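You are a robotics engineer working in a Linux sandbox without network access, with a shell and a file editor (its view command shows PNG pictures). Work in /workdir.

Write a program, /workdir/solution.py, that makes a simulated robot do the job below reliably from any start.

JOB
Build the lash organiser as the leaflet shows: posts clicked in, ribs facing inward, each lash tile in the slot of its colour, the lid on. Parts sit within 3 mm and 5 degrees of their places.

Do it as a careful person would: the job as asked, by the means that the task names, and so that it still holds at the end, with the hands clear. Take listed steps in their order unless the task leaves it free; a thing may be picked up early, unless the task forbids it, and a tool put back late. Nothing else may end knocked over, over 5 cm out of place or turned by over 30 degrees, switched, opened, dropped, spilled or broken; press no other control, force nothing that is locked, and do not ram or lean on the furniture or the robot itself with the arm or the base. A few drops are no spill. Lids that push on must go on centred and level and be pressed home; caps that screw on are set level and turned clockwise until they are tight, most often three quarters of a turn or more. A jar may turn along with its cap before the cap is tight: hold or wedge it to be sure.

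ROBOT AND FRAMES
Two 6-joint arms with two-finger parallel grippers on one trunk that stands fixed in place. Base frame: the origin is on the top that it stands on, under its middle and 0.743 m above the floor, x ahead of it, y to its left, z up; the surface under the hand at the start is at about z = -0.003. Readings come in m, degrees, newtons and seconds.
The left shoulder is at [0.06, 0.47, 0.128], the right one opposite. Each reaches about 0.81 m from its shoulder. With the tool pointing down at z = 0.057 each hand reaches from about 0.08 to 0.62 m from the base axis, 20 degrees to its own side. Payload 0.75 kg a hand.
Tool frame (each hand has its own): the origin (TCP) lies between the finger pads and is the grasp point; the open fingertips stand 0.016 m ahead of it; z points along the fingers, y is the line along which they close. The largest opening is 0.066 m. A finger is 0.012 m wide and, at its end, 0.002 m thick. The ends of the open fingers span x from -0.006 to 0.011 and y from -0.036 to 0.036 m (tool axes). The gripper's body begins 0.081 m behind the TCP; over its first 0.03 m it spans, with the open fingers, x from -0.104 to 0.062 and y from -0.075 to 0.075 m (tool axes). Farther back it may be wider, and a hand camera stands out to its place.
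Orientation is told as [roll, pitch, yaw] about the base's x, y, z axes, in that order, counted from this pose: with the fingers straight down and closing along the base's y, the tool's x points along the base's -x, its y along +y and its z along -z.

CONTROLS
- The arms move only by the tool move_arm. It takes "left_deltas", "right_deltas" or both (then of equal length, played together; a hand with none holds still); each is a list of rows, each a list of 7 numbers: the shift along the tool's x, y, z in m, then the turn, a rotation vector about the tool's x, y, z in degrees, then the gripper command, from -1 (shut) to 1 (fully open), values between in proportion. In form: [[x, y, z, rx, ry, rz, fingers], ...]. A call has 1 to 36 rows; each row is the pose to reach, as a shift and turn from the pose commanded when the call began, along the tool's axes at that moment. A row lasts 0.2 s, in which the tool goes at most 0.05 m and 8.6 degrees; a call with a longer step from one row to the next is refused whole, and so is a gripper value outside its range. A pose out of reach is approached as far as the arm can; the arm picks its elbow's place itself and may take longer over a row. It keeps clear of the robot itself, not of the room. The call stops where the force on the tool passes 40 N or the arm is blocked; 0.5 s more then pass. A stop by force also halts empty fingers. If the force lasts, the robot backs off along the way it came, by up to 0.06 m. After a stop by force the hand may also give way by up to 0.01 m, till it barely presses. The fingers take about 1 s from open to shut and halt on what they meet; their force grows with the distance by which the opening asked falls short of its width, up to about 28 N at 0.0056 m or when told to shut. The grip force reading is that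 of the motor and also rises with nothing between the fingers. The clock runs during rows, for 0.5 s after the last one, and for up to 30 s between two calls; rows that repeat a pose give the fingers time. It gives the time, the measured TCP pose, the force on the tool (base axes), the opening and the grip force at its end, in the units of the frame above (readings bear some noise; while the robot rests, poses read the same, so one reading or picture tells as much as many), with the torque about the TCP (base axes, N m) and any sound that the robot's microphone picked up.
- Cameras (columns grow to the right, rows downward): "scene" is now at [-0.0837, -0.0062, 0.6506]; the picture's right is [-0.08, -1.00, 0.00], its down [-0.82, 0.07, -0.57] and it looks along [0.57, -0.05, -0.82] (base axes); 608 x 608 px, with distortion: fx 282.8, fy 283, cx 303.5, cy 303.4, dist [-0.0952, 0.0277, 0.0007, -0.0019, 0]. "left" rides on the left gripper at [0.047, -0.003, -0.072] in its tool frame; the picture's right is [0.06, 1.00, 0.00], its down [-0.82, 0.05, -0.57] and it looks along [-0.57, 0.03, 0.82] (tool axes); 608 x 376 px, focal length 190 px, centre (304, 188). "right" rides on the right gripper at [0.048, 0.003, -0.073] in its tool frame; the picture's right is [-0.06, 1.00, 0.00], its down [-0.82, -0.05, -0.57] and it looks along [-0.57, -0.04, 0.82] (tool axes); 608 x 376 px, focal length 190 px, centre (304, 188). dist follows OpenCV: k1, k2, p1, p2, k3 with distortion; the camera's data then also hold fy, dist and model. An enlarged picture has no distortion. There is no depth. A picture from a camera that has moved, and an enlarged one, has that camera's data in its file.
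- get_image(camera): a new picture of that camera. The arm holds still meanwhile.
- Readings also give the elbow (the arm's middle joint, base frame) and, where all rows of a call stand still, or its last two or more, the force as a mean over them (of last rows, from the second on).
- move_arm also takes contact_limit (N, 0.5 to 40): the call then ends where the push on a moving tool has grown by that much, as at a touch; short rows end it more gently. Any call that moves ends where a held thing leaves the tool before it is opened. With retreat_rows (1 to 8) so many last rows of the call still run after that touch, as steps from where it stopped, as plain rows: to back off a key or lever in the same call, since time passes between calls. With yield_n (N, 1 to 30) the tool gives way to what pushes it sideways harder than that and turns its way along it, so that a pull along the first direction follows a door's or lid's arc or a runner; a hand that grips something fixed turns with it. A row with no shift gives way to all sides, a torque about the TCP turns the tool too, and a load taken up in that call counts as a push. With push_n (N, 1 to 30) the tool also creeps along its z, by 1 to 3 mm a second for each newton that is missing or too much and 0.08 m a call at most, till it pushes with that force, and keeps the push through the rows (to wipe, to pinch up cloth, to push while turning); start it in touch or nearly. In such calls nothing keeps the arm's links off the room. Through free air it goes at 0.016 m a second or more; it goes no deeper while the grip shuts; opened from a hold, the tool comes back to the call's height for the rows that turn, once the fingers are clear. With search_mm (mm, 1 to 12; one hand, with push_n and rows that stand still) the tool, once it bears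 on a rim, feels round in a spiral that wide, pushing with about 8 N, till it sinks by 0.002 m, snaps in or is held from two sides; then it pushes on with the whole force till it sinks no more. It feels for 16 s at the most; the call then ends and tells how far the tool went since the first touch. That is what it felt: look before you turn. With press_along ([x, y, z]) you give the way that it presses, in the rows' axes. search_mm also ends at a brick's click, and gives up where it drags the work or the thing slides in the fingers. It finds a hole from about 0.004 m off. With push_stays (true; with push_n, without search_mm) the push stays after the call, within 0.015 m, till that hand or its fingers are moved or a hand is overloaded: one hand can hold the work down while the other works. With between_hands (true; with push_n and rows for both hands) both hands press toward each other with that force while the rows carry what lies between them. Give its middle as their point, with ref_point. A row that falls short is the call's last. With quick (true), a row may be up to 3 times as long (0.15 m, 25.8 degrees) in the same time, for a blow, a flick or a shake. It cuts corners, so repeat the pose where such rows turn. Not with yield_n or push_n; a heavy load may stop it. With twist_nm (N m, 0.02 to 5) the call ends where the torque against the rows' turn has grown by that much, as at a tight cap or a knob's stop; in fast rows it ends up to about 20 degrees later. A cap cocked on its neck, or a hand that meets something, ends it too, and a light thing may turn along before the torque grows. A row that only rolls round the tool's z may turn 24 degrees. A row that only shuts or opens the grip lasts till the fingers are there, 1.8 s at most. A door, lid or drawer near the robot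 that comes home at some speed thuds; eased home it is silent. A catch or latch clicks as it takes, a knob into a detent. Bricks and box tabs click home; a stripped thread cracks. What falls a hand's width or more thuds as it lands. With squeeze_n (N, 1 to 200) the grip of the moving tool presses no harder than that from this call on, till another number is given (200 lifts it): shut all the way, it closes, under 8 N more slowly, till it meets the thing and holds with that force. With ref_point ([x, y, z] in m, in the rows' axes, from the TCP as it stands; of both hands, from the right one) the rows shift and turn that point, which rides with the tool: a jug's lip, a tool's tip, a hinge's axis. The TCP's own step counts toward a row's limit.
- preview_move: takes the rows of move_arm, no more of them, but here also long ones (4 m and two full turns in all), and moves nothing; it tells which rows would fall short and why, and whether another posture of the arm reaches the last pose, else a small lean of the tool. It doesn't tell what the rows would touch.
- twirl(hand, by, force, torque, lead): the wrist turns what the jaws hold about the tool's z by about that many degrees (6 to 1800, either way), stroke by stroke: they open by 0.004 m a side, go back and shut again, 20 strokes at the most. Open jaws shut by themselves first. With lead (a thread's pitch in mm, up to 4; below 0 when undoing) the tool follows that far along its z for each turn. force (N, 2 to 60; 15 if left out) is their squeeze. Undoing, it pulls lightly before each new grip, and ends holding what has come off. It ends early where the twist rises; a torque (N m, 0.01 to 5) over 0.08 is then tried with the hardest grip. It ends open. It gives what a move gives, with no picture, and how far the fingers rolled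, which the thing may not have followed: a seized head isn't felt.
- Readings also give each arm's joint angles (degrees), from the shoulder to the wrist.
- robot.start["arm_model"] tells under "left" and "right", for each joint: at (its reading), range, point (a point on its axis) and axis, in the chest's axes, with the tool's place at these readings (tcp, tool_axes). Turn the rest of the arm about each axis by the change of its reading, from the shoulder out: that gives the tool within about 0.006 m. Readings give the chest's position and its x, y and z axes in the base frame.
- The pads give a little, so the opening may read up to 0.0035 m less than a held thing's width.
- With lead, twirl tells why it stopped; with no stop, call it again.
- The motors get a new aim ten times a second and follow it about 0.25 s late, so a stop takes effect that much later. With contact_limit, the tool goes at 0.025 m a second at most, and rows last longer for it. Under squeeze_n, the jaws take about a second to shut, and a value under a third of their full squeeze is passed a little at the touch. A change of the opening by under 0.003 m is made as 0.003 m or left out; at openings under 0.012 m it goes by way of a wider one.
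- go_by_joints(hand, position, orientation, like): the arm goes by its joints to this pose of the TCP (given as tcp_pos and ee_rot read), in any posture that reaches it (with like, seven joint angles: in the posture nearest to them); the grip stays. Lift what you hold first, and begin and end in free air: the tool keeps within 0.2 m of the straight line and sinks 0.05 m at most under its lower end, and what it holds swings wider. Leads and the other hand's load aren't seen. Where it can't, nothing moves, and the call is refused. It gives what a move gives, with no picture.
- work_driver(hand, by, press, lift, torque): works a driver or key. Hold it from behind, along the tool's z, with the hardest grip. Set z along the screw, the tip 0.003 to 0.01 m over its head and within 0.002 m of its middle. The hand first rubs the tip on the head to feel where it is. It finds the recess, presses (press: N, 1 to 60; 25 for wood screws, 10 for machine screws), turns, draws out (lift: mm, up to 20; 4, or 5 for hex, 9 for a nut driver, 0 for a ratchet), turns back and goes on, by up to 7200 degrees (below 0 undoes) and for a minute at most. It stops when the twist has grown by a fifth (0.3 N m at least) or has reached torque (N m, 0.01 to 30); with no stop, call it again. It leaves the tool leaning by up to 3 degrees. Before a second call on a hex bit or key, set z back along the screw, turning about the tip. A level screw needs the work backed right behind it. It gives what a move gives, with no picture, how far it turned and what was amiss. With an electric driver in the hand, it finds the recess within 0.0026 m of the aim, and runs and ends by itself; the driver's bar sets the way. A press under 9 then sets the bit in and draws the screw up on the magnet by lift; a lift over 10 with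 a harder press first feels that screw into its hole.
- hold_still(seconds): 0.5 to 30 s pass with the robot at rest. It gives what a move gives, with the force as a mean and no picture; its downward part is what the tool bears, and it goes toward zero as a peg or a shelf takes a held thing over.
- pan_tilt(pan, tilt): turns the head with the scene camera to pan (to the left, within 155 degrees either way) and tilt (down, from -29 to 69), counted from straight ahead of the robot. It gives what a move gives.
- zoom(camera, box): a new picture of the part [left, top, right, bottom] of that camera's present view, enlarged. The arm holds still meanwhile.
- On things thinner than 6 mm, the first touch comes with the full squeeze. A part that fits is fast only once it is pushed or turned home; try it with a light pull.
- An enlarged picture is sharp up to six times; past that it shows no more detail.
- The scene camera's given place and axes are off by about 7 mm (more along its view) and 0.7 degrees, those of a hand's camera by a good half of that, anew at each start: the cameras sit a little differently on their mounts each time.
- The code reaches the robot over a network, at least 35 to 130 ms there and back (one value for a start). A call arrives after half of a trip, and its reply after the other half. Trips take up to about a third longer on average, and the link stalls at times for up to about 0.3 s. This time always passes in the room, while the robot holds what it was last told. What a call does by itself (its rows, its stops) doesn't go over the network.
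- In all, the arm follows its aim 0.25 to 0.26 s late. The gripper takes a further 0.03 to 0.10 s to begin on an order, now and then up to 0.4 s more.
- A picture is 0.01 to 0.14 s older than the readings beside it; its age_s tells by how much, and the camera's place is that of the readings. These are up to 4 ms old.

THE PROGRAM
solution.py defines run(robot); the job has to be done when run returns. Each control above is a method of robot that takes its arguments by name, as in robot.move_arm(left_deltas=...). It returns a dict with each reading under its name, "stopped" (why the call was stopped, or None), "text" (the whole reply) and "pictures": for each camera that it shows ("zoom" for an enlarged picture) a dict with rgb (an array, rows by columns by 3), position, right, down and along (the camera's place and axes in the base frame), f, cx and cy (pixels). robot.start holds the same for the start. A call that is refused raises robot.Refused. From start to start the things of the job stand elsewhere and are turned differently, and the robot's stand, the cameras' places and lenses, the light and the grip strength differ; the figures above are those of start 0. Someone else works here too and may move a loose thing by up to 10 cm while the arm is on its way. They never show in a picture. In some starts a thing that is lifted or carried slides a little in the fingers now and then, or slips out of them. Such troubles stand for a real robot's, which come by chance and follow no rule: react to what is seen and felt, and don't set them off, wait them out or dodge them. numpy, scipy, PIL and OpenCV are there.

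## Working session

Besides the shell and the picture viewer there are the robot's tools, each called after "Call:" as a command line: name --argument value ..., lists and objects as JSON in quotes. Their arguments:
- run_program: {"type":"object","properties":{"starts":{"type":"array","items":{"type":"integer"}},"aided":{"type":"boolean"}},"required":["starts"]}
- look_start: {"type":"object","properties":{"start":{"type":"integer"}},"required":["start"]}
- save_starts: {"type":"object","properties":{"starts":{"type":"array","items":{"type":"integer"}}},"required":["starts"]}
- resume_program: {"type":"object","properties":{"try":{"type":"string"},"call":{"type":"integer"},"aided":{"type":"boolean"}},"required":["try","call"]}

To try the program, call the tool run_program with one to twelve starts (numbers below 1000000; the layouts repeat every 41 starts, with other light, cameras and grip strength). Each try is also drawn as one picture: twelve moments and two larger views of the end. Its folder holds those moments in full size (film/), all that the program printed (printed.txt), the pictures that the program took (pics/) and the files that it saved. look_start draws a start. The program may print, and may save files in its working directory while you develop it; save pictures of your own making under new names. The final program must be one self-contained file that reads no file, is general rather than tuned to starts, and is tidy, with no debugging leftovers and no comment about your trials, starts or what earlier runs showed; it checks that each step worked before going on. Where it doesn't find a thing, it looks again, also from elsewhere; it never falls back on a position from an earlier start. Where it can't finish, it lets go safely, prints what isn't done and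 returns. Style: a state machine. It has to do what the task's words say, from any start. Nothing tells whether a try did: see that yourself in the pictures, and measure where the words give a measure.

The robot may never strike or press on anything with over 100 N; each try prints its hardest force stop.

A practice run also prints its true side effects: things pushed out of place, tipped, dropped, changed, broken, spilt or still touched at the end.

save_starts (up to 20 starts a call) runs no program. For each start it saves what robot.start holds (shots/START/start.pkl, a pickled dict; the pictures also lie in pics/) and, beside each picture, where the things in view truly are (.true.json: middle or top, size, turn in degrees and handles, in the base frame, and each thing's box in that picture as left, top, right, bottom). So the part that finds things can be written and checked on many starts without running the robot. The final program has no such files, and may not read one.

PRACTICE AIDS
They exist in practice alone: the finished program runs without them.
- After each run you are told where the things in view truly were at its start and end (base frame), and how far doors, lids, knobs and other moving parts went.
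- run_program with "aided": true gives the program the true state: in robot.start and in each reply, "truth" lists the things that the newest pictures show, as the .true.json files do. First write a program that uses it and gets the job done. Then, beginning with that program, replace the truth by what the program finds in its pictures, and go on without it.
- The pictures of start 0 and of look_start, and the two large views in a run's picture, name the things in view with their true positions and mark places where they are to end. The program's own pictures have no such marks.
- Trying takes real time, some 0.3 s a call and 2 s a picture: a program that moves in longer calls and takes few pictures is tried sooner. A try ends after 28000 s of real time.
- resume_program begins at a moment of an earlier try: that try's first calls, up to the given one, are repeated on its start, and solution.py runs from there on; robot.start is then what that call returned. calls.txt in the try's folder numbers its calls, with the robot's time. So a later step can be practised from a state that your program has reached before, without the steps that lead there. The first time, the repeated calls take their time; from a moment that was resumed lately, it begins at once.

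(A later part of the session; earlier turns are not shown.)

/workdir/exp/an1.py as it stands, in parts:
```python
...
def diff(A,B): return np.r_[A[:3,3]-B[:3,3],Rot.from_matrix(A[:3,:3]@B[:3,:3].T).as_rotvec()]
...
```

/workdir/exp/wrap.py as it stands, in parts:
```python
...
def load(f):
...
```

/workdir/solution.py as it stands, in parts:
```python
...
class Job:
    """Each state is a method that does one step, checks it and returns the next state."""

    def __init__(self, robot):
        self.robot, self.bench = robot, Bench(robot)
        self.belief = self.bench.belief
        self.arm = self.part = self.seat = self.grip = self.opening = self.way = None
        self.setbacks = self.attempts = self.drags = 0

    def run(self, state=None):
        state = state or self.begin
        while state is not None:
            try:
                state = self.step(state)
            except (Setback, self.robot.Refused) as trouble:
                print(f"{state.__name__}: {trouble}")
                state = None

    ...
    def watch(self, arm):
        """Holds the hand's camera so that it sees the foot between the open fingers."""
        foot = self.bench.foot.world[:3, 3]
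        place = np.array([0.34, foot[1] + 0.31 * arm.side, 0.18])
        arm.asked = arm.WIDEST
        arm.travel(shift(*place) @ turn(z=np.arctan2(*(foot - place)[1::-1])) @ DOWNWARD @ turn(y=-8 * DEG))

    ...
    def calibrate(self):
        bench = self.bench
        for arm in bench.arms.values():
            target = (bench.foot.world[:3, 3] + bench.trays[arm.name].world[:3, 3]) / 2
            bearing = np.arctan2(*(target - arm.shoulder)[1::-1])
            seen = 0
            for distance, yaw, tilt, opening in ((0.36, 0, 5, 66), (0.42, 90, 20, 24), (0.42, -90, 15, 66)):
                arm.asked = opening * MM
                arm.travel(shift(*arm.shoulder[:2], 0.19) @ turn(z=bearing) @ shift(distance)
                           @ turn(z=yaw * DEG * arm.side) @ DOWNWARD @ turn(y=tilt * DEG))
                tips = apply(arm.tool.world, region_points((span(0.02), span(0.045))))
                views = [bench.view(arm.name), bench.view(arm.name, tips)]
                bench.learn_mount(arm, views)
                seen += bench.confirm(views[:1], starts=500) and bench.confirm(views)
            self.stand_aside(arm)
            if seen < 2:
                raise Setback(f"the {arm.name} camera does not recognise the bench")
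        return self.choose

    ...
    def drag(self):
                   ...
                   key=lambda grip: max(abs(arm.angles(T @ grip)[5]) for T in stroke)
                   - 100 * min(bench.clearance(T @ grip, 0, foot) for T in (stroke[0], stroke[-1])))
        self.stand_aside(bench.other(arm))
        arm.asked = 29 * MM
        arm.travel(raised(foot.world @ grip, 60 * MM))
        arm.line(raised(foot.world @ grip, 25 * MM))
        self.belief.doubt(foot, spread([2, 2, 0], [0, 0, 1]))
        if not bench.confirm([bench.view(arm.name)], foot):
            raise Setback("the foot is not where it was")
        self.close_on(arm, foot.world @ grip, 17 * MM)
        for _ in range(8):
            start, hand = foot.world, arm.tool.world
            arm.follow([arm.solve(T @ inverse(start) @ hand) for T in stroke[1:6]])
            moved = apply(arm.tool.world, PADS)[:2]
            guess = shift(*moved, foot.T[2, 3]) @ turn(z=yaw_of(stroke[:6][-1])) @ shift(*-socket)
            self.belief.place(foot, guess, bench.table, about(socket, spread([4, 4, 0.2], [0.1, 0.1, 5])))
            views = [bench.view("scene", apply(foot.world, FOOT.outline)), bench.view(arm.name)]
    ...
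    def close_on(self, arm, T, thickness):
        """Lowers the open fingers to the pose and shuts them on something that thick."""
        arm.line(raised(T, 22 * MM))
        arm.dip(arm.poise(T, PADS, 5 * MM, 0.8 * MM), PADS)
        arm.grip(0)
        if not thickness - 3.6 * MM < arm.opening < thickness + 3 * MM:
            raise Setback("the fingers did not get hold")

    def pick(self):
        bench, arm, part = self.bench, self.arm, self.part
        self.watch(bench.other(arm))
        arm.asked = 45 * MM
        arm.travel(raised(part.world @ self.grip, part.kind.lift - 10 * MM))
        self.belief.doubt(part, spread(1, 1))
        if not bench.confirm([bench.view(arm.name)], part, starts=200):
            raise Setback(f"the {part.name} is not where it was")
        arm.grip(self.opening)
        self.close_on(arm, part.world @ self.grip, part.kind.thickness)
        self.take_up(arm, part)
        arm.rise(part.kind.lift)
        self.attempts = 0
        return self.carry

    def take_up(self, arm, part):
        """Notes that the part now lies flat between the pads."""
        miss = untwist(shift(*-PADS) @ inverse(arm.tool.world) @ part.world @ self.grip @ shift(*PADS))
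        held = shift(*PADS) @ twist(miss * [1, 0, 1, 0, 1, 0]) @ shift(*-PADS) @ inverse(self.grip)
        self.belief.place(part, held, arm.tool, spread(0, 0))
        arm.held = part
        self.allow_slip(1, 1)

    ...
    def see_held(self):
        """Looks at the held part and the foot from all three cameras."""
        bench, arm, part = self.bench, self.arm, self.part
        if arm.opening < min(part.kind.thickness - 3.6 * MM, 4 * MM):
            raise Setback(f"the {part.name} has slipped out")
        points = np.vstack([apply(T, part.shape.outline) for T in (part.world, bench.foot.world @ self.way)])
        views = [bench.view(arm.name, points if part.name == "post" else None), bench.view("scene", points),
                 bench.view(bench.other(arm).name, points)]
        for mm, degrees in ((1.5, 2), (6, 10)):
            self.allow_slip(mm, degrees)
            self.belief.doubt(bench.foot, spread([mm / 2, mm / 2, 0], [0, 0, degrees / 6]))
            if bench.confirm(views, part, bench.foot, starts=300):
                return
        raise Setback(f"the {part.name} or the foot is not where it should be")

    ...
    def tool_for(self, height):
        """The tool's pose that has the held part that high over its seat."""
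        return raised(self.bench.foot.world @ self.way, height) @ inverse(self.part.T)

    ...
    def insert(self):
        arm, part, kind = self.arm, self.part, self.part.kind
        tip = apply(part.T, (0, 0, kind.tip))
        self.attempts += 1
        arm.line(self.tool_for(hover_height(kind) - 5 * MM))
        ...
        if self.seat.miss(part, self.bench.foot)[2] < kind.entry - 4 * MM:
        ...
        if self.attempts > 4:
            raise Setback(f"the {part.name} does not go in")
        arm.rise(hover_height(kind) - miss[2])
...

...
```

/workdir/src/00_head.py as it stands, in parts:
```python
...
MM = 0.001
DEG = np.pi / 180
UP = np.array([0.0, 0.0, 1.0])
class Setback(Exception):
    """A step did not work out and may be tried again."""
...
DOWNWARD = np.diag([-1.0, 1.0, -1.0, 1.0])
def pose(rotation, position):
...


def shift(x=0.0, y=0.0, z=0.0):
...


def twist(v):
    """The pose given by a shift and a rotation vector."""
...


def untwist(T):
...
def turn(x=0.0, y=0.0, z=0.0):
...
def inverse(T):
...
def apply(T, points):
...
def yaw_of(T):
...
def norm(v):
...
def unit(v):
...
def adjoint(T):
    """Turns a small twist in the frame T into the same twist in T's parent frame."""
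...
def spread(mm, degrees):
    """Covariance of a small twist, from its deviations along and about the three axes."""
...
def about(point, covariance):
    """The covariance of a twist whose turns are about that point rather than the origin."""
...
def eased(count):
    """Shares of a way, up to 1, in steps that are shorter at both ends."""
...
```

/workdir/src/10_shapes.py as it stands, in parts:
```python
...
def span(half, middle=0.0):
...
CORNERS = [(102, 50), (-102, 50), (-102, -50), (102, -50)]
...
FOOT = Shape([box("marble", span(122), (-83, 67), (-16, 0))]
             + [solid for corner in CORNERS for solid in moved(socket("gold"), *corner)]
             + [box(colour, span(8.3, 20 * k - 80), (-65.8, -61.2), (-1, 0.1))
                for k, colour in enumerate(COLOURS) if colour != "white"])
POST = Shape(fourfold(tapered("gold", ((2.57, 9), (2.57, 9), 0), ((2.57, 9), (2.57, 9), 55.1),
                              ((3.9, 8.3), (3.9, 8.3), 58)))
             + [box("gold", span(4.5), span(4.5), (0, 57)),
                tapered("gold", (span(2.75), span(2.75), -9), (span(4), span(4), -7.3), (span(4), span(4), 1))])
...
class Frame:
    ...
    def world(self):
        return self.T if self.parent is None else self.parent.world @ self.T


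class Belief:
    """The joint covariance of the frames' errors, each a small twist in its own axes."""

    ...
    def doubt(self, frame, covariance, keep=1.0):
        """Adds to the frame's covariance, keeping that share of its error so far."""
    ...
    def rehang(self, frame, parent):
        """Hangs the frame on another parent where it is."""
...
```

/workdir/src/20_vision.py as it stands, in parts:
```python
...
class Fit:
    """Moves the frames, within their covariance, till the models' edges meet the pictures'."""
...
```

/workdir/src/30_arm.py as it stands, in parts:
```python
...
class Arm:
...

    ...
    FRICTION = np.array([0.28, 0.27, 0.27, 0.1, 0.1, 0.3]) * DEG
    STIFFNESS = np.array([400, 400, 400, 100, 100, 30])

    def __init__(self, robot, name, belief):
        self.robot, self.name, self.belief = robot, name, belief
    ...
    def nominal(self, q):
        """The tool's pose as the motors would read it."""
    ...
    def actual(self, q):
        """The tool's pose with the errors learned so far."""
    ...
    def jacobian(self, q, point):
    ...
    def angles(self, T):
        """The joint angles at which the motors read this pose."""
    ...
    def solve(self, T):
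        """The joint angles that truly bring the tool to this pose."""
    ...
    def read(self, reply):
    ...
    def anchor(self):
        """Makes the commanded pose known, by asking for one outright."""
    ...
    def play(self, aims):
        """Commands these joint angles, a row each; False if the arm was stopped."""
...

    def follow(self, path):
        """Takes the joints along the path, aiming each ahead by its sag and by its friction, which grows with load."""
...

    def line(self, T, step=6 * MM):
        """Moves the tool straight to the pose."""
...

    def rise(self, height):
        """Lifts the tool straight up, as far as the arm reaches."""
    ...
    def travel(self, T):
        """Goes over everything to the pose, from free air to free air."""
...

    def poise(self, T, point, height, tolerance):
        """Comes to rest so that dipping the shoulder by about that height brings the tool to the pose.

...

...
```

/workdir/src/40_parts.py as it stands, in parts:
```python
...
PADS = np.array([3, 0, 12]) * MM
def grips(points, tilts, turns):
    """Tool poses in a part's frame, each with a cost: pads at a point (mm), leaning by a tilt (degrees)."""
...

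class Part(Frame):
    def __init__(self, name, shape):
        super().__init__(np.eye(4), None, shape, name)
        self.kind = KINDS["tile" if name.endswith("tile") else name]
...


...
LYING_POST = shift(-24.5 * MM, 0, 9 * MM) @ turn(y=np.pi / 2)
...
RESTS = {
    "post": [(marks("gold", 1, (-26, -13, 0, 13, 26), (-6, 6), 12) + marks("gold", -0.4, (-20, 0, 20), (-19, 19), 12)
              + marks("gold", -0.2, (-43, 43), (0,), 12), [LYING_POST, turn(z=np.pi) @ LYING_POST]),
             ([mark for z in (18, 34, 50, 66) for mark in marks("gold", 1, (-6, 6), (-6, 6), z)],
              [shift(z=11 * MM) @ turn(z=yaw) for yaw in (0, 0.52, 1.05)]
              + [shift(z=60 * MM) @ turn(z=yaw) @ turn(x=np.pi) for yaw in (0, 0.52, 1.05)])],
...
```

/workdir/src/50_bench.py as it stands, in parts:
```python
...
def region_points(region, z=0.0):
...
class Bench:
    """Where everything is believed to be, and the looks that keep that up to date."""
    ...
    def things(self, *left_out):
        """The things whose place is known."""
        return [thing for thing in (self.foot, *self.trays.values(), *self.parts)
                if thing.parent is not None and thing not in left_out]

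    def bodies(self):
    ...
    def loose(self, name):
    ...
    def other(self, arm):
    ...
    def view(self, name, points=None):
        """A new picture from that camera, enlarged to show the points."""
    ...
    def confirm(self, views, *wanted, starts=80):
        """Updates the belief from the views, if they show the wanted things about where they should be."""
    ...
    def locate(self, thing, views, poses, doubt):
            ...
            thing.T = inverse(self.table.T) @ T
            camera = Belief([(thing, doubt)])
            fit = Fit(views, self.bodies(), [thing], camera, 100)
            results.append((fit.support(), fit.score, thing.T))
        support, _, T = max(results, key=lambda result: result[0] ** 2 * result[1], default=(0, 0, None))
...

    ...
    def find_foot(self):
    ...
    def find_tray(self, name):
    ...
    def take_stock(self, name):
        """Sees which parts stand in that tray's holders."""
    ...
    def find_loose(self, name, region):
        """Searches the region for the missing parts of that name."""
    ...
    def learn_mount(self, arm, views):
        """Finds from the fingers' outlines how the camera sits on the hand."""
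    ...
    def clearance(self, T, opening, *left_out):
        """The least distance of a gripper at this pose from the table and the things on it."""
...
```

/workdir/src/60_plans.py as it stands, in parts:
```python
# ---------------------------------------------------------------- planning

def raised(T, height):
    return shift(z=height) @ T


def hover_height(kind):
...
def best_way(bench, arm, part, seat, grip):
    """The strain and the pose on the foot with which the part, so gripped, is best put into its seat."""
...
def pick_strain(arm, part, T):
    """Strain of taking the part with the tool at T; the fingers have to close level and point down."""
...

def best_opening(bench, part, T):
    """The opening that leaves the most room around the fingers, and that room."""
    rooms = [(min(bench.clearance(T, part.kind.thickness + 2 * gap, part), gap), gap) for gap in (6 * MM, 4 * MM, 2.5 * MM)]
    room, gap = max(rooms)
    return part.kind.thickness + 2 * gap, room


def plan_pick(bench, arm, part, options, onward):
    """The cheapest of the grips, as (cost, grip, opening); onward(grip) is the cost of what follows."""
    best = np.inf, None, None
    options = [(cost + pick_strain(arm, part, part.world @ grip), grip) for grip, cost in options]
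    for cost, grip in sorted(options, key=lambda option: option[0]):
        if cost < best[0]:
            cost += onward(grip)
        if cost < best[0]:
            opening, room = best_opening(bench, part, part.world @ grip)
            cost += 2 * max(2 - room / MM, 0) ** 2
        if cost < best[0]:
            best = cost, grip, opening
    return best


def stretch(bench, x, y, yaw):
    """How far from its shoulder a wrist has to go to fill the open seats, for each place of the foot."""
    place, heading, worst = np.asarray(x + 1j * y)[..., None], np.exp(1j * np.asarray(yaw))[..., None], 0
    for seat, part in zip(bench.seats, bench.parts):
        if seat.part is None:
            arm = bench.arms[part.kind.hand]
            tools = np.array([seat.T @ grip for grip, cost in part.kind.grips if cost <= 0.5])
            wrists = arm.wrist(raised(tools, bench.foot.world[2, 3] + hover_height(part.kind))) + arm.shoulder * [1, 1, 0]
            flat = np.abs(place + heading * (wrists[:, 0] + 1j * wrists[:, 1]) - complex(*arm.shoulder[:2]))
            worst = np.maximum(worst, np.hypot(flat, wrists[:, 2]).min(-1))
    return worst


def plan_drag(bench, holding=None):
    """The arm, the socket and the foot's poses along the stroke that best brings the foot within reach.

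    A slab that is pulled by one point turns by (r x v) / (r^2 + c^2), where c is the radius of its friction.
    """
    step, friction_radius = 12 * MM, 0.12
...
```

```bash
cd /workdir && python3 - <<'E'
s=open('src/30_arm.py').read()
a=s.index("    def follow("); b=s.index("    def line(")
s=s[:a]+'''    def lead(self, path):
        """Aims that take the joints along the path: ahead by their friction, which grows with load."""
        aims, last, heading = [], self.q, np.zeros(6)
        for q in path:
            moves, sag = np.abs(q - last) > 0.06 * DEG, self.sag(q)
            heading, last = np.where(moves, np.sign(q - last), heading), np.where(moves, q, last)
            aims.append(q - sag + heading * (self.FRICTION + 0.32 * np.abs(sag)))
        return np.array(aims)

    def give(self, q, point, force):
        """How far the joints give when the point (tool axes) exerts that force."""
        return force @ self.jacobian(q, apply(self.nominal(q), point))[:3] / self.STIFFNESS

    def follow(self, path):
        return self.play(self.lead(path))

    def relax(self):
        self.follow([self.q] * 2)

    def pull(self, poses, newtons):
        """Takes the tool through the poses against a drag of that force."""
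        path = [self.solve(T) for T in poses]
        ways = unit(np.diff([apply(T, PADS) for T in (self.tool.world, *poses)], axis=0) * [1, 1, 0])
        self.play(self.lead(path) + [self.give(q, PADS, newtons * way) for q, way in zip(path, ways)])
        self.relax()

'''+s[b:]
a=s.index("    def poise(")
s=s[:a]+'''    def poise(self, T, point, height, tolerance, radius=0.03):
        """Comes to rest so that dipping the shoulder by about that height brings the tool to the pose.

        Every move lands a little off and the big joints stick, so the last millimetres are made by
        the wrist alone, judged within that radius of the point (tool axes) that has to fit.
        """
        hover = self.solve(T)
        hover[1] += height / self.jacobian(hover, apply(T, point))[2, 1]
        for attempt in range(30):
            tool = self.tool.world
            miss = np.r_[apply(T, point) - apply(tool, point), untwist(T @ inverse(tool))[3:]]
            J = self.jacobian(self.q, apply(self.reading, point))
            change = np.zeros(6)
            change[[1, 3, 4, 5]] = np.linalg.solve(J[[0, 1, 2, 5]][:, [1, 3, 4, 5]], miss[[0, 1, 2, 5]])
            above, tilt = -change[1] * J[2, 1], norm((miss - J @ change)[3:5])
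            change[1] = 0
            allowance = 1 + attempt / 10
            if not 0.4 * height < above < height + 3 * MM or tilt > 0.8 * DEG * allowance:
                self.line(self.actual(hover))
            elif norm(J @ change * [1, 1, 0, 0, 0, radius]) > tolerance * allowance:
                self.follow([self.q + 0.8 * change + 0.05 * DEG * (-1) ** attempt * self.SHOULDER])
            else:
                return above
        raise Setback(f"the {self.name} hand does not settle")

    def dip(self, depth, point):
        """Lowers the point (tool axes) by the shoulder alone, the other joints holding still."""
        change = -depth / self.jacobian(self.q, apply(self.reading, point))[2, 1] * self.SHOULDER
        return self.follow([self.q + change * share for share in eased(int(depth / (2 * MM)) + 2)])

    def press(self, point, most):
        """Pushes straight down at the point (tool axes), harder and harder, till a click or that force."""
        rest, give = self.q - self.sag(self.q), self.give(self.q, point, -UP)
        push, more = 0.0, min(most, 16)
        while more > 1.5 and push < 1.7 * most:
            if not self.play([rest + give * (push + more * share) for share in eased(4)]) or self.clicked:
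                break
            push, more = push + more, min(most - self.force[2], 6)
        clicked = self.clicked
        self.relax()
        return clicked or self.clicked


'''
s=s.replace("    STIFFNESS = np.array([400, 400, 400, 100, 100, 30])\n","    STIFFNESS = np.array([400, 400, 400, 100, 100, 30])\n    SHOULDER = np.eye(6)[1]\n")
open('src/30_arm.py','w').write(s)

s=open('src/60_plans.py').read()
a=s.index("def best_opening("); b=s.index("def stretch(")
s=s[:a]+'''def best_opening(bench, part, T):
    """The cost of the crowding around the fingers, and the opening that keeps it least.

    Loose posts may be nudged aside if need be; nothing else may be touched.
    """
    options = []
    for gap in (6, 4, 2.5):
        opening = part.kind.thickness + 2 * gap * MM
        room = bench.clearance(T, opening, part) / MM
        firm_room = room if room > 2 else bench.clearance(T, opening, part, *bench.loose("post")) / MM
        options.append((2 * max(2 - firm_room, 0) ** 2 + 0.7 * max(3 - room, 0) + 0.03 * (6 - gap) ** 2, opening))
    return min(options)


def plan_pick(bench, arm, part, options, onward):
    """The cheapest of the grips, as (cost, grip, opening); onward(grip) is the cost of what follows."""
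    best = TOO_COSTLY, None, None
    options = [(cost + pick_strain(arm, part, part.world @ grip), grip) for grip, cost in options]
    for cost, grip in sorted(options, key=lambda option: option[0]):
        if cost < best[0]:
            cost += onward(grip)
        if cost < best[0]:
            crowding, opening = best_opening(bench, part, part.world @ grip)
            if cost + crowding < best[0]:
                best = cost + crowding, grip, opening
    return best


def free_spots(bench, post):
    """Poses in which a post lies in the open and is easily taken for its socket, the best first."""
    arm, spots = bench.arms[post.kind.hand], []
    for x, y, yaw in itertools.product(np.arange(0.04, 0.24, 0.03), np.arange(-0.06, 0.3, 0.03), range(0, 360, 30)):
        T = shift(x, y, bench.level) @ turn(z=yaw * DEG) @ LYING_POST
        strain, tool = min(((pick_strain(arm, post, T @ grip), T @ grip) for grip, _ in post.kind.grips[:4]),
                           key=lambda option: option[0])
        if strain < 2 and min(thing.shape.distance(apply(inverse(thing.world) @ T, POST.outline[::4]))
                              for thing in bench.things(post)) > 15 * MM:
            spots.append((strain, T, tool))
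    spots.sort(key=lambda spot: spot[0])
    return [T for _, T, tool in spots[:90] if bench.clearance(raised(tool, 6 * MM), 30 * MM, post) > 6 * MM]


def best_spot(bench, arm, part, spots, grip):
    """The strain and the pose with which the part, so gripped, is best laid down at one of the spots."""
    poses = [T @ turn(z=2 * np.pi * k / part.kind.turns) for T in spots for k in range(part.kind.turns)]
    options = [(pick_strain(arm, part, T @ grip) + number / len(poses), T) for number, T in enumerate(poses)]
    for strain, T in sorted(options, key=lambda option: option[0])[:10]:
        if strain < np.inf and bench.clearance(T @ grip, part.kind.thickness + 10 * MM, part) > 1 * MM:
            return strain, T
    return np.inf, None


'''+s[b:]
s=s.replace('''planning

def raised''','''planning

TOO_COSTLY = 14


def raised''')
open('src/60_plans.py','w').write(s)

s=open('src/40_parts.py').read()
s=s.replace('''

class Part(Frame):''','''SHIFTING_GRIPS = grips([(0, 0, 28), (0, 0, 42), (0, 0, 14)],
                       {side * (90 + lean): abs(lean) / 40 for side in (-1, 1) for lean in (0, -22, 22, -45, 45)}, 4)


class Part(Frame):''')
open('src/40_parts.py','w').write(s)

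s=open('src/10_shapes.py').read()
s=s.replace('''        return self.T if self.parent is None else self.parent.world @ self.T
''','''        return self.T if self.parent is None else self.parent.world @ self.T

    def hangs_on(self, *frames):
        return self in frames or self.parent is not None and self.parent.hangs_on(*frames)
''')
open('src/10_shapes.py','w').write(s)

s=open('src/50_bench.py').read()
s=s.replace('''        return [thing for thing in (self.foot, *self.trays.values(), *self.parts)
                if thing.parent is not None and thing not in left_out]
''','''        return [thing for thing in (self.foot, *self.trays.values(), *self.parts)
                if thing.hangs_on(self.table, *(arm.tool for arm in self.arms.values())) and thing not in left_out]
''')
s=s.replace('''            camera = Belief([(thing, doubt)])
            fit = Fit(views, self.bodies(), [thing], camera, 100)
''','''            tracked = [other for other in self.things() if other.hangs_on(thing)]
            fit = Fit(views, self.bodies(), tracked, Belief([(thing, doubt)]), 100)
''')
open('src/50_bench.py','w').write(s)
E
cat > src/70_job.py <<'E'
# ---------------------------------------------------------------- the state machine

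class Job:
    """Each state is a method that does one step, checks it and returns the next state."""

    MOST_SETBACKS = 4

    def __init__(self, robot):
        self.robot, self.bench = robot, Bench(robot)
        self.belief = self.bench.belief
        self.arm = self.part = self.seat = self.grip = self.opening = self.way = self.spot = None
        self.setbacks = self.attempts = self.drags = 0
        self.calibrated = False

    def run(self, state=None):
        state = state or self.begin
        while state is not None:
            try:
                state = self.step(state)
            except (Setback, self.robot.Refused) as trouble:
                print(f"{state.__name__}: {trouble}")
                self.setbacks += 1
                state = self.recover if self.setbacks < self.MOST_SETBACKS else None

    def step(self, state):
        return state()

    # Places for a hand that has nothing to do.

    def stand_aside(self, arm):
        arm.travel(shift(0.3, 0.58 * arm.side, 0.23) @ DOWNWARD)

    def watch(self, arm):
        """Holds the hand's camera so that it sees the foot between the open fingers."""
        foot = self.bench.foot.world[:3, 3]
        place = np.array([0.34, foot[1] + 0.31 * arm.side, 0.18])
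        arm.asked = arm.WIDEST
        arm.travel(shift(*place) @ turn(z=np.arctan2(*(foot - place)[1::-1])) @ DOWNWARD @ turn(y=-8 * DEG))

    # Getting to know the bench.

    def begin(self):
        for arm in self.bench.arms.values():
            arm.anchor()
        return self.survey

    def survey(self):
        bench = self.bench
        for arm in bench.arms.values():
            self.stand_aside(arm)
        for part in bench.parts:
            if part in bench.loose(part.name):
                part.parent = None
        for name in bench.trays:
            bench.find_tray(name)
        bench.find_foot()
        for name in bench.trays:
            bench.take_stock(name)
        bench.find_loose("post", bench.LEFT)
        return self.choose if self.calibrated else self.calibrate

    def calibrate(self):
        bench = self.bench
        for arm in bench.arms.values():
            target = (bench.foot.world[:3, 3] + bench.trays[arm.name].world[:3, 3]) / 2
            bearing = np.arctan2(*(target - arm.shoulder)[1::-1])
            seen = 0
            for distance, yaw, tilt, opening in ((0.36, 0, 5, 66), (0.42, 90, 20, 24), (0.42, -90, 15, 66)):
                arm.asked = opening * MM
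                arm.travel(shift(*arm.shoulder[:2], 0.19) @ turn(z=bearing) @ shift(distance)
                           @ turn(z=yaw * DEG * arm.side) @ DOWNWARD @ turn(y=tilt * DEG))
                tips = apply(arm.tool.world, region_points((span(0.02), span(0.045))))
                views = [bench.view(arm.name), bench.view(arm.name, tips)]
                bench.learn_mount(arm, views)
                seen += bench.confirm(views[:1], starts=500) and bench.confirm(views)
            self.stand_aside(arm)
            if seen < 2:
                raise Setback(f"the {arm.name} camera does not recognise the bench")
        self.calibrated = True
        return self.choose

    def recover(self):
        arm = self.arm
        if arm is not None:
            if arm.held is not None and self.holds(arm, arm.held.kind.thickness):
                return None
            if arm.held is not None:
                arm.held.parent, arm.held = None, None
            arm.grip(arm.opening + 8 * MM)
            arm.rise(60 * MM)
        return self.survey

    # Deciding what comes next.

    def choose(self):
        bench = self.bench
        seats = [seat for seat in bench.seats if seat.part is None]
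        if not seats:
            return self.finish
        foot = bench.foot.world
        if stretch(bench, *foot[:2, 3], yaw_of(foot)) > 0.555 + 0.004 * self.drags:
            return self.drag
        name = seats[0].name
        if not bench.loose(name):
            return self.search
        arm = self.arm = bench.arms[bench.loose(name)[0].kind.hand]
        seat = self.seat = max((seat for seat in seats if seat.name == name),
                               key=lambda seat: norm((foot @ seat.T)[:3, 3] - arm.shoulder))
        plans = [(*plan_pick(bench, arm, part, part.kind.grips, lambda grip: best_way(bench, arm, part, seat, grip)[0]),
                  part) for part in bench.loose(name)]
        cost, self.grip, self.opening, self.part = min(plans, key=lambda plan: plan[0])
        self.spot = None
        if name == "post" and cost > 6:
            self.choose_shift(cost - 4)
        if self.grip is None:
            raise Setback(f"there is no way to take the {name}")
        return self.pick

    def choose_shift(self, most):
        """Plans to lay a post down at a better spot, if that costs no more than this."""
        bench = self.bench
        for part in bench.loose("post"):
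            spots = free_spots(bench, part)
            for arm in bench.arms.values():
                cost, grip, opening = plan_pick(bench, arm, part, SHIFTING_GRIPS,
                                                lambda grip: best_spot(bench, arm, part, spots, grip)[0])
                if cost < most and grip is not None:
                    most, self.arm, self.part, self.grip, self.opening = cost, arm, part, grip, opening
                    self.spot = best_spot(bench, arm, part, spots, grip)[1]

    def search(self):
        """Looks all over the table for the part that is due."""
        bench = self.bench
        name = next(seat.name for seat in bench.seats if seat.part is None)
        for arm in bench.arms.values():
            self.stand_aside(arm)
        for region in (bench.LEFT, bench.MIDDLE, bench.RIGHT):
            if name in RESTS:
                bench.find_loose(name, region)
            if bench.loose(name):
                return self.choose
        raise Setback(f"no {name} is in sight")

    def drag(self):
        """Pulls the foot by a corner towards where both arms reach all its seats."""
        bench, foot = self.bench, self.bench.foot
        self.drags += 1
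        arm, corner, stroke = plan_drag(bench)
        self.arm = arm
        socket, post = np.r_[corner, 0] * MM, bench.seats[CORNERS.index(corner)].part
        grip = min((grip for grip, _ in grips([(*corner, 6.5 if post is None else 56)], {0: 0}, 4)),
                   key=lambda grip: max(abs(arm.angles(T @ grip)[5]) for T in stroke)
                   - 100 * min(bench.clearance(T @ grip, 29 * MM, foot, post) for T in (stroke[0], stroke[-1])))
        self.stand_aside(bench.other(arm))
        arm.asked = 29 * MM
        arm.travel(raised(foot.world @ grip, 60 * MM))
        arm.line(raised(foot.world @ grip, 30 * MM))
        self.belief.doubt(foot, spread([2, 2, 0], [0, 0, 1]))
        if not bench.confirm([bench.view(arm.name)], foot):
            raise Setback("the foot is not where it was")
        self.close_on(arm, foot.world @ grip, 17 * MM)
        for _ in range(6):
            stroke = stroke[1:8]
            arm.pull([T @ grip for T in stroke], 9)
            guess = shift(*apply(arm.tool.world, PADS)[:2], foot.T[2, 3]) @ turn(z=yaw_of(stroke[-1])) @ shift(*-socket)
            self.belief.place(foot, guess, bench.table, about(socket, spread([4, 4, 0.2], [0.1, 0.1, 6])))
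            if not (self.holds(arm, 17 * MM)
                    and bench.confirm([bench.view("scene", apply(foot.world, FOOT.outline))], foot, starts=300)):
                break
            if stretch(bench, *foot.T[:2, 3], yaw_of(foot.T)) < 0.542:
                break
            *holding, stroke = plan_drag(bench, (arm, corner))
            if holding != [arm, corner] or max(arm.strain(T @ grip) for T in stroke[:8]) == np.inf:
                break
        arm.grip(29 * MM)
        arm.rise(50 * MM)
        self.stand_aside(arm)
        bench.find_foot()
        return self.choose

    # Taking a part.

    @staticmethod
    def holds(arm, thickness):
        return max(thickness - 3.6 * MM, 1.2 * MM) < arm.opening < thickness + 3 * MM

    def close_on(self, arm, T, thickness):
        """Lowers the open fingers to the pose and shuts them on something that thick."""
        arm.line(raised(T, 22 * MM))
        arm.dip(arm.poise(T, PADS, 5 * MM, 0.8 * MM), PADS)
        arm.grip(0)
        if not self.holds(arm, thickness):
            raise Setback("the fingers did not get hold")

    def pick(self):
        bench, arm, part = self.bench, self.arm, self.part
        self.watch(bench.other(arm))
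        arm.asked = 45 * MM
        arm.travel(raised(part.world @ self.grip, part.kind.lift - 10 * MM))
        self.belief.doubt(part, spread(1, 1))
        if not bench.confirm([bench.view(arm.name)], part, starts=200):
            raise Setback(f"the {part.name} is not where it was")
        arm.grip(self.opening)
        self.close_on(arm, part.world @ self.grip, part.kind.thickness)
        self.take_up(arm, part)
        arm.rise(part.kind.lift)
        self.attempts = 0
        return self.carry if self.spot is None else self.lay_down

    def lay_down(self):
        arm, part = self.arm, self.part
        T = self.spot @ inverse(part.T)
        arm.travel(raised(T, 45 * MM))
        if not self.holds(arm, part.kind.thickness):
            raise Setback(f"the {part.name} has slipped out")
        arm.line(T, 4 * MM)
        arm.press(PADS, 6)
        arm.grip(part.kind.thickness + 10 * MM)
        arm.held = None
        self.belief.rehang(part, self.bench.table)
        self.belief.doubt(part, about(part.shape.centre, spread(2, 3)))
        arm.rise(45 * MM)
        return self.choose

    def take_up(self, arm, part):
        """Notes that the part now lies flat between the pads."""
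        miss = untwist(shift(*-PADS) @ inverse(arm.tool.world) @ part.world @ self.grip @ shift(*PADS))
        held = shift(*PADS) @ twist(miss * [1, 0, 1, 0, 1, 0]) @ shift(*-PADS) @ inverse(self.grip)
        self.belief.place(part, held, arm.tool, spread(0, 0))
        arm.held = part
        self.allow_slip(1, 1)

    def allow_slip(self, mm, degrees):
        pads = adjoint(inverse(self.part.T) @ shift(*PADS))
        self.belief.doubt(self.part, pads @ spread([mm, 0.2, mm], [0.7, degrees, 0.7]) @ pads.T)

    def see_held(self):
        """Looks at the held part and the foot from all three cameras."""
        bench, arm, part = self.bench, self.arm, self.part
        if not self.holds(arm, part.kind.thickness):
            raise Setback(f"the {part.name} has slipped out")
        points = np.vstack([apply(T, part.shape.outline) for T in (part.world, bench.foot.world @ self.way)])
        views = [bench.view(arm.name, points if part.name == "post" else None), bench.view("scene", points),
                 bench.view(bench.other(arm).name, points)]
        for mm, degrees in ((1.5, 2), (6, 10)):
            self.allow_slip(mm, degrees)
            self.belief.doubt(bench.foot, spread([mm / 2, mm / 2, 0], [0, 0, degrees / 6]))
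            if bench.confirm(views, part, bench.foot, starts=300):
                return
        raise Setback(f"the {part.name} or the foot is not where it should be")

    # Putting it in.

    def tool_for(self, height):
        """The tool's pose that has the held part that high over its seat."""
        return raised(self.bench.foot.world @ self.way, height) @ inverse(self.part.T)

    def height(self):
        return self.seat.miss(self.part, self.bench.foot)[2]

    def carry(self):
        arm, part = self.arm, self.part
        self.way = best_way(self.bench, arm, part, self.seat, self.grip)[1]
        arm.travel(self.tool_for(hover_height(part.kind) + 10 * MM))
        self.see_held()
        return self.insert

    def insert(self):
        arm, part, kind = self.arm, self.part, self.part.kind
        tip = apply(part.T, (0, 0, kind.tip))
        self.attempts += 1
        arm.line(self.tool_for(hover_height(kind) - 5 * MM))
        arm.poise(self.tool_for(kind.entry - 1 * MM), tip, 4 * MM, 0.6 * MM if part.name == "post" else 0.35 * MM,
                  part.shape.half[0] / 2)
        for _ in range(3):
            arm.dip(self.height() - kind.entry + 5 * MM, tip)
            if self.height() < kind.entry - 3 * MM:
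                if kind.entry > 10 * MM:
                    arm.line(self.tool_for(0), 4 * MM)
                part.clicked = arm.press(tip, 30 if part.name == "post" else 8)
                break
        self.see_held()
        miss = self.seat.miss(part, self.bench.foot)
        if norm(miss[:3]) < 2 * MM and norm(miss[3:]) < 3 * DEG:
            return self.release
        if self.attempts > 4:
            raise Setback(f"the {part.name} does not go in")
        arm.rise(hover_height(kind) - miss[2])
        self.see_held()
        return self.insert

    def release(self):
        arm, part = self.arm, self.part
        arm.grip(part.kind.thickness + 7 * MM)
        arm.held, self.seat.part = None, part
        self.belief.place(part, self.way, self.bench.foot, spread(0.5, 0.6))
        arm.rise(40 * MM)
        return self.choose

    def finish(self):
        for arm in self.bench.arms.values():
            self.stand_aside(arm)


def run(robot):
    Job(robot).run()
E
python3 build.py until=10 calls=800
```

```text
1632 lines
```

Call:
run_program --starts '[0,1,3,6,8,12]' --aided true

```text
start 0: the program ran to its end; ended at 1518 s after 805 calls; force stops 0; side effects: organiser post is still touched; picture: runs/011_start0/film.png
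truly, at the start (base frame, m): organiser foot middle [0.358, -0.02, 0.01], turned -12.0 degrees; ribbed side panel middle [0.366, -0.345, 0.024], turned -87.0 degrees; end panel middle [0.283, -0.408, 0.024], turned -87.0 degrees; ribbed side panel middle [0.322, -0.347, 0.024], turned -87.0 degrees; end panel middle [0.277, -0.292, 0.024], turned -87.0 degrees; white lash tile middle [0.399, 0.238, 0.035], turned 3.0 degrees; yellow lash tile middle [0.404, 0.166, 0.035], turned 3.0 degrees; orange lash tile middle [0.395, 0.31, 0.035], turned 3.0 degrees; red lash tile middle [0.405, 0.142, 0.035], turned 3.0 degrees; pink lash tile middle [0.398, 0.262, 0.035], turned 3.0 degrees; purple lash tile middle [0.394, 0.334, 0.035], turned 3.0 degrees; blue lash tile middle [0.402, 0.19, 0.035], turned 3.0 degrees; teal lash tile middle [0.397, 0.286, 0.035], turned 3.0 degrees; green lash tile middle [0.401, 0.214, 0.035], turned 3.0 degrees; organiser lid middle [0.456, -0.339, 0.021], turned -87.0 degrees; corner post middle [0.127, 0.304, 0.006], turned 44.0 degrees
truly, at the end (base frame, m): organiser foot middle [0.267, -0.033, 0.01], turned 28.0 degrees; ribbed side panel middle [0.366, -0.345, 0.024], turned -87.0 degrees; end panel middle [0.283, -0.408, 0.024], turned -87.0 degrees; ribbed side panel middle [0.322, -0.347, 0.024], turned -87.0 degrees; end panel middle [0.277, -0.292, 0.024], turned -87.0 degrees; white lash tile middle [0.399, 0.238, 0.035], turned 3.0 degrees; yellow lash tile middle [0.404, 0.166, 0.035], turned 3.0 degrees; orange lash tile middle [0.395, 0.31, 0.035], turned 3.0 degrees; red lash tile middle [0.405, 0.142, 0.035], turned 3.0 degrees; pink lash tile middle [0.398, 0.262, 0.035], turned 3.0 degrees; purple lash tile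 middle [0.394, 0.334, 0.035], turned 3.0 degrees; blue lash tile middle [0.402, 0.19, 0.035], turned 3.0 degrees; teal lash tile middle [0.397, 0.286, 0.035], turned 3.0 degrees; green lash tile middle [0.401, 0.214, 0.035], turned 3.0 degrees; organiser lid middle [0.456, -0.339, 0.021], turned -87.0 degrees; corner post middle [0.197, -0.12, 0.048], turned 118.0 degrees
seated 1 calls 805 real 1769

start 1: the program ran to its end; ended at 288 s after 161 calls; force stops 0; side effects: none; picture: runs/011_start1/film.png
truly, at the start (base frame, m): organiser foot middle [0.305, -0.01, 0.013], turned 117.0 degrees; ribbed side panel middle [0.333, -0.322, 0.027], turned -87.0 degrees; end panel middle [0.25, -0.384, 0.027], turned -87.0 degrees; ribbed side panel middle [0.289, -0.324, 0.027], turned -87.0 degrees; end panel middle [0.245, -0.268, 0.027], turned -87.0 degrees; white lash tile middle [0.396, 0.279, 0.038], turned 1.0 degrees; yellow lash tile middle [0.396, 0.207, 0.038], turned 1.0 degrees; orange lash tile middle [0.395, 0.351, 0.038], turned 1.0 degrees; red lash tile middle [0.397, 0.183, 0.038], turned 1.0 degrees; pink lash tile middle [0.395, 0.303, 0.038], turned 1.0 degrees; purple lash tile middle [0.394, 0.375, 0.038], turned 1.0 degrees; blue lash tile middle [0.396, 0.231, 0.038], turned 1.0 degrees; teal lash tile middle [0.395, 0.327, 0.038], turned 1.0 degrees; green lash tile middle [0.396, 0.255, 0.038], turned 1.0 degrees; organiser lid middle [0.423, -0.318, 0.024], turned -87.0 degrees; corner post middle [0.197, 0.233, 0.009], turned -97.0 degrees
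truly, at the end (base frame, m): organiser foot middle [0.232, -0.039, 0.013], turned 169.0 degrees; ribbed side panel middle [0.333, -0.322, 0.027], turned -87.0 degrees; end panel middle [0.25, -0.384, 0.027], turned -87.0 degrees; ribbed side panel middle [0.289, -0.324, 0.027], turned -87.0 degrees; end panel middle [0.245, -0.268, 0.027], turned -87.0 degrees; white lash tile middle [0.396, 0.279, 0.038], turned 1.0 degrees; yellow lash tile middle [0.396, 0.207, 0.038], turned 1.0 degrees; orange lash tile middle [0.395, 0.351, 0.038], turned 1.0 degrees; red lash tile middle [0.397, 0.183, 0.038], turned 1.0 degrees; pink lash tile middle [0.395, 0.303, 0.038], turned 1.0 degrees; purple lash tile middle [0.394, 0.375, 0.038], turned 1.0 degrees; blue lash tile middle [0.396, 0.231, 0.038], turned 1.0 degrees; teal lash tile middle [0.395, 0.327, 0.038], turned 1.0 degrees; green lash tile middle [0.396, 0.255, 0.038], turned 1.0 degrees; organiser lid middle [0.423, -0.318, 0.024], turned -87.0 degrees; corner post middle [0.197, 0.233, 0.009], turned -97.0 degrees
choose: there is no way to take the post
choose: there is no way to take the post
choose: there is no way to take the post
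choose: there is no way to take the post
seated 2 calls 161 real 357

start 3: the program ran to its end; ended at 803 s after 453 calls; force stops 0; side effects: none; picture: runs/011_start3/film.png
truly, at the start (base frame, m): organiser foot middle [0.275, -0.064, 0.005], turned -27.0 degrees; ribbed side panel middle [0.351, -0.354, 0.019], turned -87.0 degrees; end panel middle [0.268, -0.417, 0.019], turned -87.0 degrees; ribbed side panel middle [0.307, -0.356, 0.019], turned -87.0 degrees; end panel middle [0.261, -0.301, 0.019], turned -87.0 degrees; white lash tile middle [0.352, 0.245, 0.03], turned 7.0 degrees; yellow lash tile middle [0.36, 0.173, 0.03], turned 7.0 degrees; orange lash tile middle [0.344, 0.316, 0.03], turned 7.0 degrees; red lash tile middle [0.363, 0.149, 0.03], turned 7.0 degrees; pink lash tile middle [0.349, 0.269, 0.03], turned 7.0 degrees; purple lash tile middle [0.341, 0.34, 0.03], turned 7.0 degrees; blue lash tile middle [0.357, 0.197, 0.03], turned 7.0 degrees; teal lash tile middle [0.346, 0.292, 0.03], turned 7.0 degrees; green lash tile middle [0.355, 0.221, 0.03], turned 7.0 degrees; organiser lid middle [0.44, -0.349, 0.016], turned -87.0 degrees; corner post middle [0.082, 0.127, 0.001], turned -68.0 degrees
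truly, at the end (base frame, m): organiser foot middle [0.25, -0.043, 0.005], turned -11.0 degrees; ribbed side panel middle [0.26, 0.009, 0.029], turned 169.0 degrees; end panel middle [0.151, -0.018, 0.029], turned 79.0 degrees; ribbed side panel middle [0.242, -0.085, 0.029], turned -11.0 degrees; end panel middle [0.351, -0.058, 0.029], turned 79.0 degrees; white lash tile middle [0.172, -0.023, 0.04], turned 79.0 degrees; yellow lash tile middle [0.193, -0.026, 0.04], turned 79.0 degrees; orange lash tile middle [0.344, 0.316, 0.03], turned 7.0 degrees; red lash tile middle [0.363, 0.149, 0.03], turned 7.0 degrees; pink lash tile middle [0.349, 0.269, 0.03], turned 7.0 degrees; purple lash tile middle [0.341, 0.34, 0.03], turned 7.0 degrees; blue lash tile middle [0.357, 0.197, 0.03], turned 7.0 degrees; teal lash tile middle [0.346, 0.292, 0.03], turned 7.0 degrees; green lash tile middle [0.355, 0.221, 0.03], turned 7.0 degrees; organiser lid middle [0.44, -0.349, 0.016], turned -87.0 degrees; corner post middle [0.161, 0.031, 0.042], turned -11.0 degrees
seated 10 calls 453 real 990

start 6: the program ran to its end; ended at 1606 s after 805 calls; force stops 0; side effects: organiser post is still touched; picture: runs/011_start6/film.png
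truly, at the start (base frame, m): organiser foot middle [0.276, -0.064, 0.011], turned 166.0 degrees; ribbed side panel middle [0.302, -0.353, 0.025], turned -91.0 degrees; end panel middle [0.215, -0.409, 0.025], turned -91.0 degrees; ribbed side panel middle [0.258, -0.352, 0.025], turned -91.0 degrees; end panel middle [0.217, -0.293, 0.025], turned -91.0 degrees; white lash tile middle [0.368, 0.237, 0.036], turned -1.0 degrees; yellow lash tile middle [0.367, 0.165, 0.036], turned -1.0 degrees; orange lash tile middle [0.368, 0.309, 0.036], turned -1.0 degrees; red lash tile middle [0.367, 0.141, 0.036], turned -1.0 degrees; pink lash tile middle [0.368, 0.261, 0.036], turned -1.0 degrees; purple lash tile middle [0.369, 0.333, 0.036], turned -1.0 degrees; blue lash tile middle [0.367, 0.189, 0.036], turned -1.0 degrees; teal lash tile middle [0.368, 0.285, 0.036], turned -1.0 degrees; green lash tile middle [0.367, 0.213, 0.036], turned -1.0 degrees; organiser lid middle [0.392, -0.354, 0.022], turned -91.0 degrees; corner post middle [0.153, 0.125, 0.007], turned 72.0 degrees
truly, at the end (base frame, m): organiser foot middle [0.283, -0.039, 0.011], turned 178.0 degrees; ribbed side panel middle [0.302, -0.353, 0.025], turned -91.0 degrees; end panel middle [0.215, -0.409, 0.025], turned -91.0 degrees; ribbed side panel middle [0.258, -0.352, 0.025], turned -91.0 degrees; end panel middle [0.217, -0.293, 0.025], turned -91.0 degrees; white lash tile middle [0.368, 0.237, 0.036], turned -1.0 degrees; yellow lash tile middle [0.367, 0.165, 0.036], turned -1.0 degrees; orange lash tile middle [0.368, 0.309, 0.036], turned -1.0 degrees; red lash tile middle [0.367, 0.141, 0.036], turned -1.0 degrees; pink lash tile middle [0.368, 0.261, 0.036], turned -1.0 degrees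; purple lash tile middle [0.369, 0.333, 0.036], turned -1.0 degrees; blue lash tile middle [0.367, 0.189, 0.036], turned -1.0 degrees; teal lash tile middle [0.368, 0.285, 0.036], turned -1.0 degrees; green lash tile middle [0.367, 0.213, 0.036], turned -1.0 degrees; organiser lid middle [0.392, -0.354, 0.022], turned -91.0 degrees; corner post middle [0.098, 0.201, 0.056], turned -143.0 degrees
seated 1 calls 805 real 1925

start 8: the program ran to its end; ended at 563 s after 347 calls; force stops 0; side effects: organiser side is still touched; picture: runs/011_start8/film.png
truly, at the start (base frame, m): organiser foot middle [0.346, -0.084, 0.011], turned -54.0 degrees; ribbed side panel middle [0.332, -0.381, 0.025], turned -92.0 degrees; end panel middle [0.244, -0.436, 0.025], turned -92.0 degrees; ribbed side panel middle [0.288, -0.38, 0.025], turned -92.0 degrees; end panel middle [0.248, -0.32, 0.025], turned -92.0 degrees; white lash tile middle [0.418, 0.196, 0.036], turned -2.0 degrees; yellow lash tile middle [0.416, 0.124, 0.036], turned -2.0 degrees; orange lash tile middle [0.421, 0.268, 0.036], turned -2.0 degrees; red lash tile middle [0.415, 0.1, 0.036], turned -2.0 degrees; pink lash tile middle [0.419, 0.22, 0.036], turned -2.0 degrees; purple lash tile middle [0.422, 0.292, 0.036], turned -2.0 degrees; blue lash tile middle [0.417, 0.148, 0.036], turned -2.0 degrees; teal lash tile middle [0.42, 0.244, 0.036], turned -2.0 degrees; green lash tile middle [0.418, 0.172, 0.036], turned -2.0 degrees; organiser lid middle [0.422, -0.384, 0.022], turned -92.0 degrees; corner post middle [0.136, 0.104, 0.007], turned 106.0 degrees
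truly, at the end (base frame, m): organiser foot middle [0.255, -0.062, 0.011], turned -8.0 degrees; ribbed side panel middle [0.259, -0.008, 0.097], turned 173.0 degrees; end panel middle [0.244, -0.436, 0.025], turned -92.0 degrees; ribbed side panel middle [0.288, -0.38, 0.025], turned -92.0 degrees; end panel middle [0.248, -0.32, 0.025], turned -92.0 degrees; white lash tile middle [0.418, 0.196, 0.036], turned -2.0 degrees; yellow lash tile middle [0.416, 0.124, 0.036], turned -2.0 degrees; orange lash tile middle [0.421, 0.268, 0.036], turned -2.0 degrees; red lash tile middle [0.415, 0.1, 0.036], turned -2.0 degrees; pink lash tile middle [0.419, 0.22, 0.036], turned -2.0 degrees; purple lash tile middle [0.422, 0.292, 0.036], turned -2.0 degrees; blue lash tile middle [0.417, 0.148, 0.036], turned -2.0 degrees; teal lash tile middle [0.42, 0.244, 0.036], turned -2.0 degrees; green lash tile middle [0.418, 0.172, 0.036], turned -2.0 degrees; organiser lid middle [0.422, -0.384, 0.022], turned -92.0 degrees; corner post middle [0.349, -0.12, 0.049], turned 82.0 degrees
pick: the post is not where it was
insert: the right hand does not settle
seated 4 calls 347 real 687

start 12: the program ran to its end; ended at 1590 s after 804 calls; force stops 0; side effects: organiser post is still touched; picture: runs/011_start12/film.png
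truly, at the start (base frame, m): organiser foot middle [0.336, -0.035, 0.006], turned -99.0 degrees; ribbed side panel middle [0.348, -0.356, 0.02], turned -91.0 degrees; end panel middle [0.261, -0.412, 0.02], turned -91.0 degrees; ribbed side panel middle [0.304, -0.355, 0.02], turned -91.0 degrees; end panel middle [0.262, -0.296, 0.02], turned -91.0 degrees; white lash tile middle [0.396, 0.257, 0.031], turned 2.0 degrees; yellow lash tile middle [0.398, 0.185, 0.031], turned 2.0 degrees; orange lash tile middle [0.394, 0.328, 0.031], turned 2.0 degrees; red lash tile middle [0.399, 0.161, 0.031], turned 2.0 degrees; pink lash tile middle [0.395, 0.28, 0.031], turned 2.0 degrees; purple lash tile middle [0.393, 0.352, 0.031], turned 2.0 degrees; blue lash tile middle [0.398, 0.209, 0.031], turned 2.0 degrees; teal lash tile middle [0.395, 0.304, 0.031], turned 2.0 degrees; green lash tile middle [0.397, 0.233, 0.031], turned 2.0 degrees; organiser lid middle [0.438, -0.357, 0.017], turned -91.0 degrees; corner post middle [0.279, 0.149, 0.008], turned -12.0 degrees
truly, at the end (base frame, m): organiser foot middle [0.254, -0.051, 0.006], turned -144.0 degrees; ribbed side panel middle [0.348, -0.356, 0.02], turned -91.0 degrees; end panel middle [0.261, -0.412, 0.02], turned -91.0 degrees; ribbed side panel middle [0.304, -0.355, 0.02], turned -91.0 degrees; end panel middle [0.262, -0.296, 0.02], turned -91.0 degrees; white lash tile middle [0.396, 0.257, 0.031], turned 2.0 degrees; yellow lash tile middle [0.398, 0.185, 0.031], turned 2.0 degrees; orange lash tile middle [0.394, 0.328, 0.031], turned 2.0 degrees; red lash tile middle [0.399, 0.161, 0.031], turned 2.0 degrees; pink lash tile middle [0.395, 0.28, 0.031], turned 2.0 degrees; purple lash tile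 middle [0.393, 0.352, 0.031], turned 2.0 degrees; blue lash tile middle [0.398, 0.209, 0.031], turned 2.0 degrees; teal lash tile middle [0.395, 0.304, 0.031], turned 2.0 degrees; green lash tile middle [0.397, 0.233, 0.031], turned 2.0 degrees; organiser lid middle [0.438, -0.357, 0.017], turned -91.0 degrees; corner post middle [0.279, 0.149, 0.008], turned -12.0 degrees
lay_down: the post has slipped out
lay_down: the post has slipped out
seated 1 calls 804 real 1910
```

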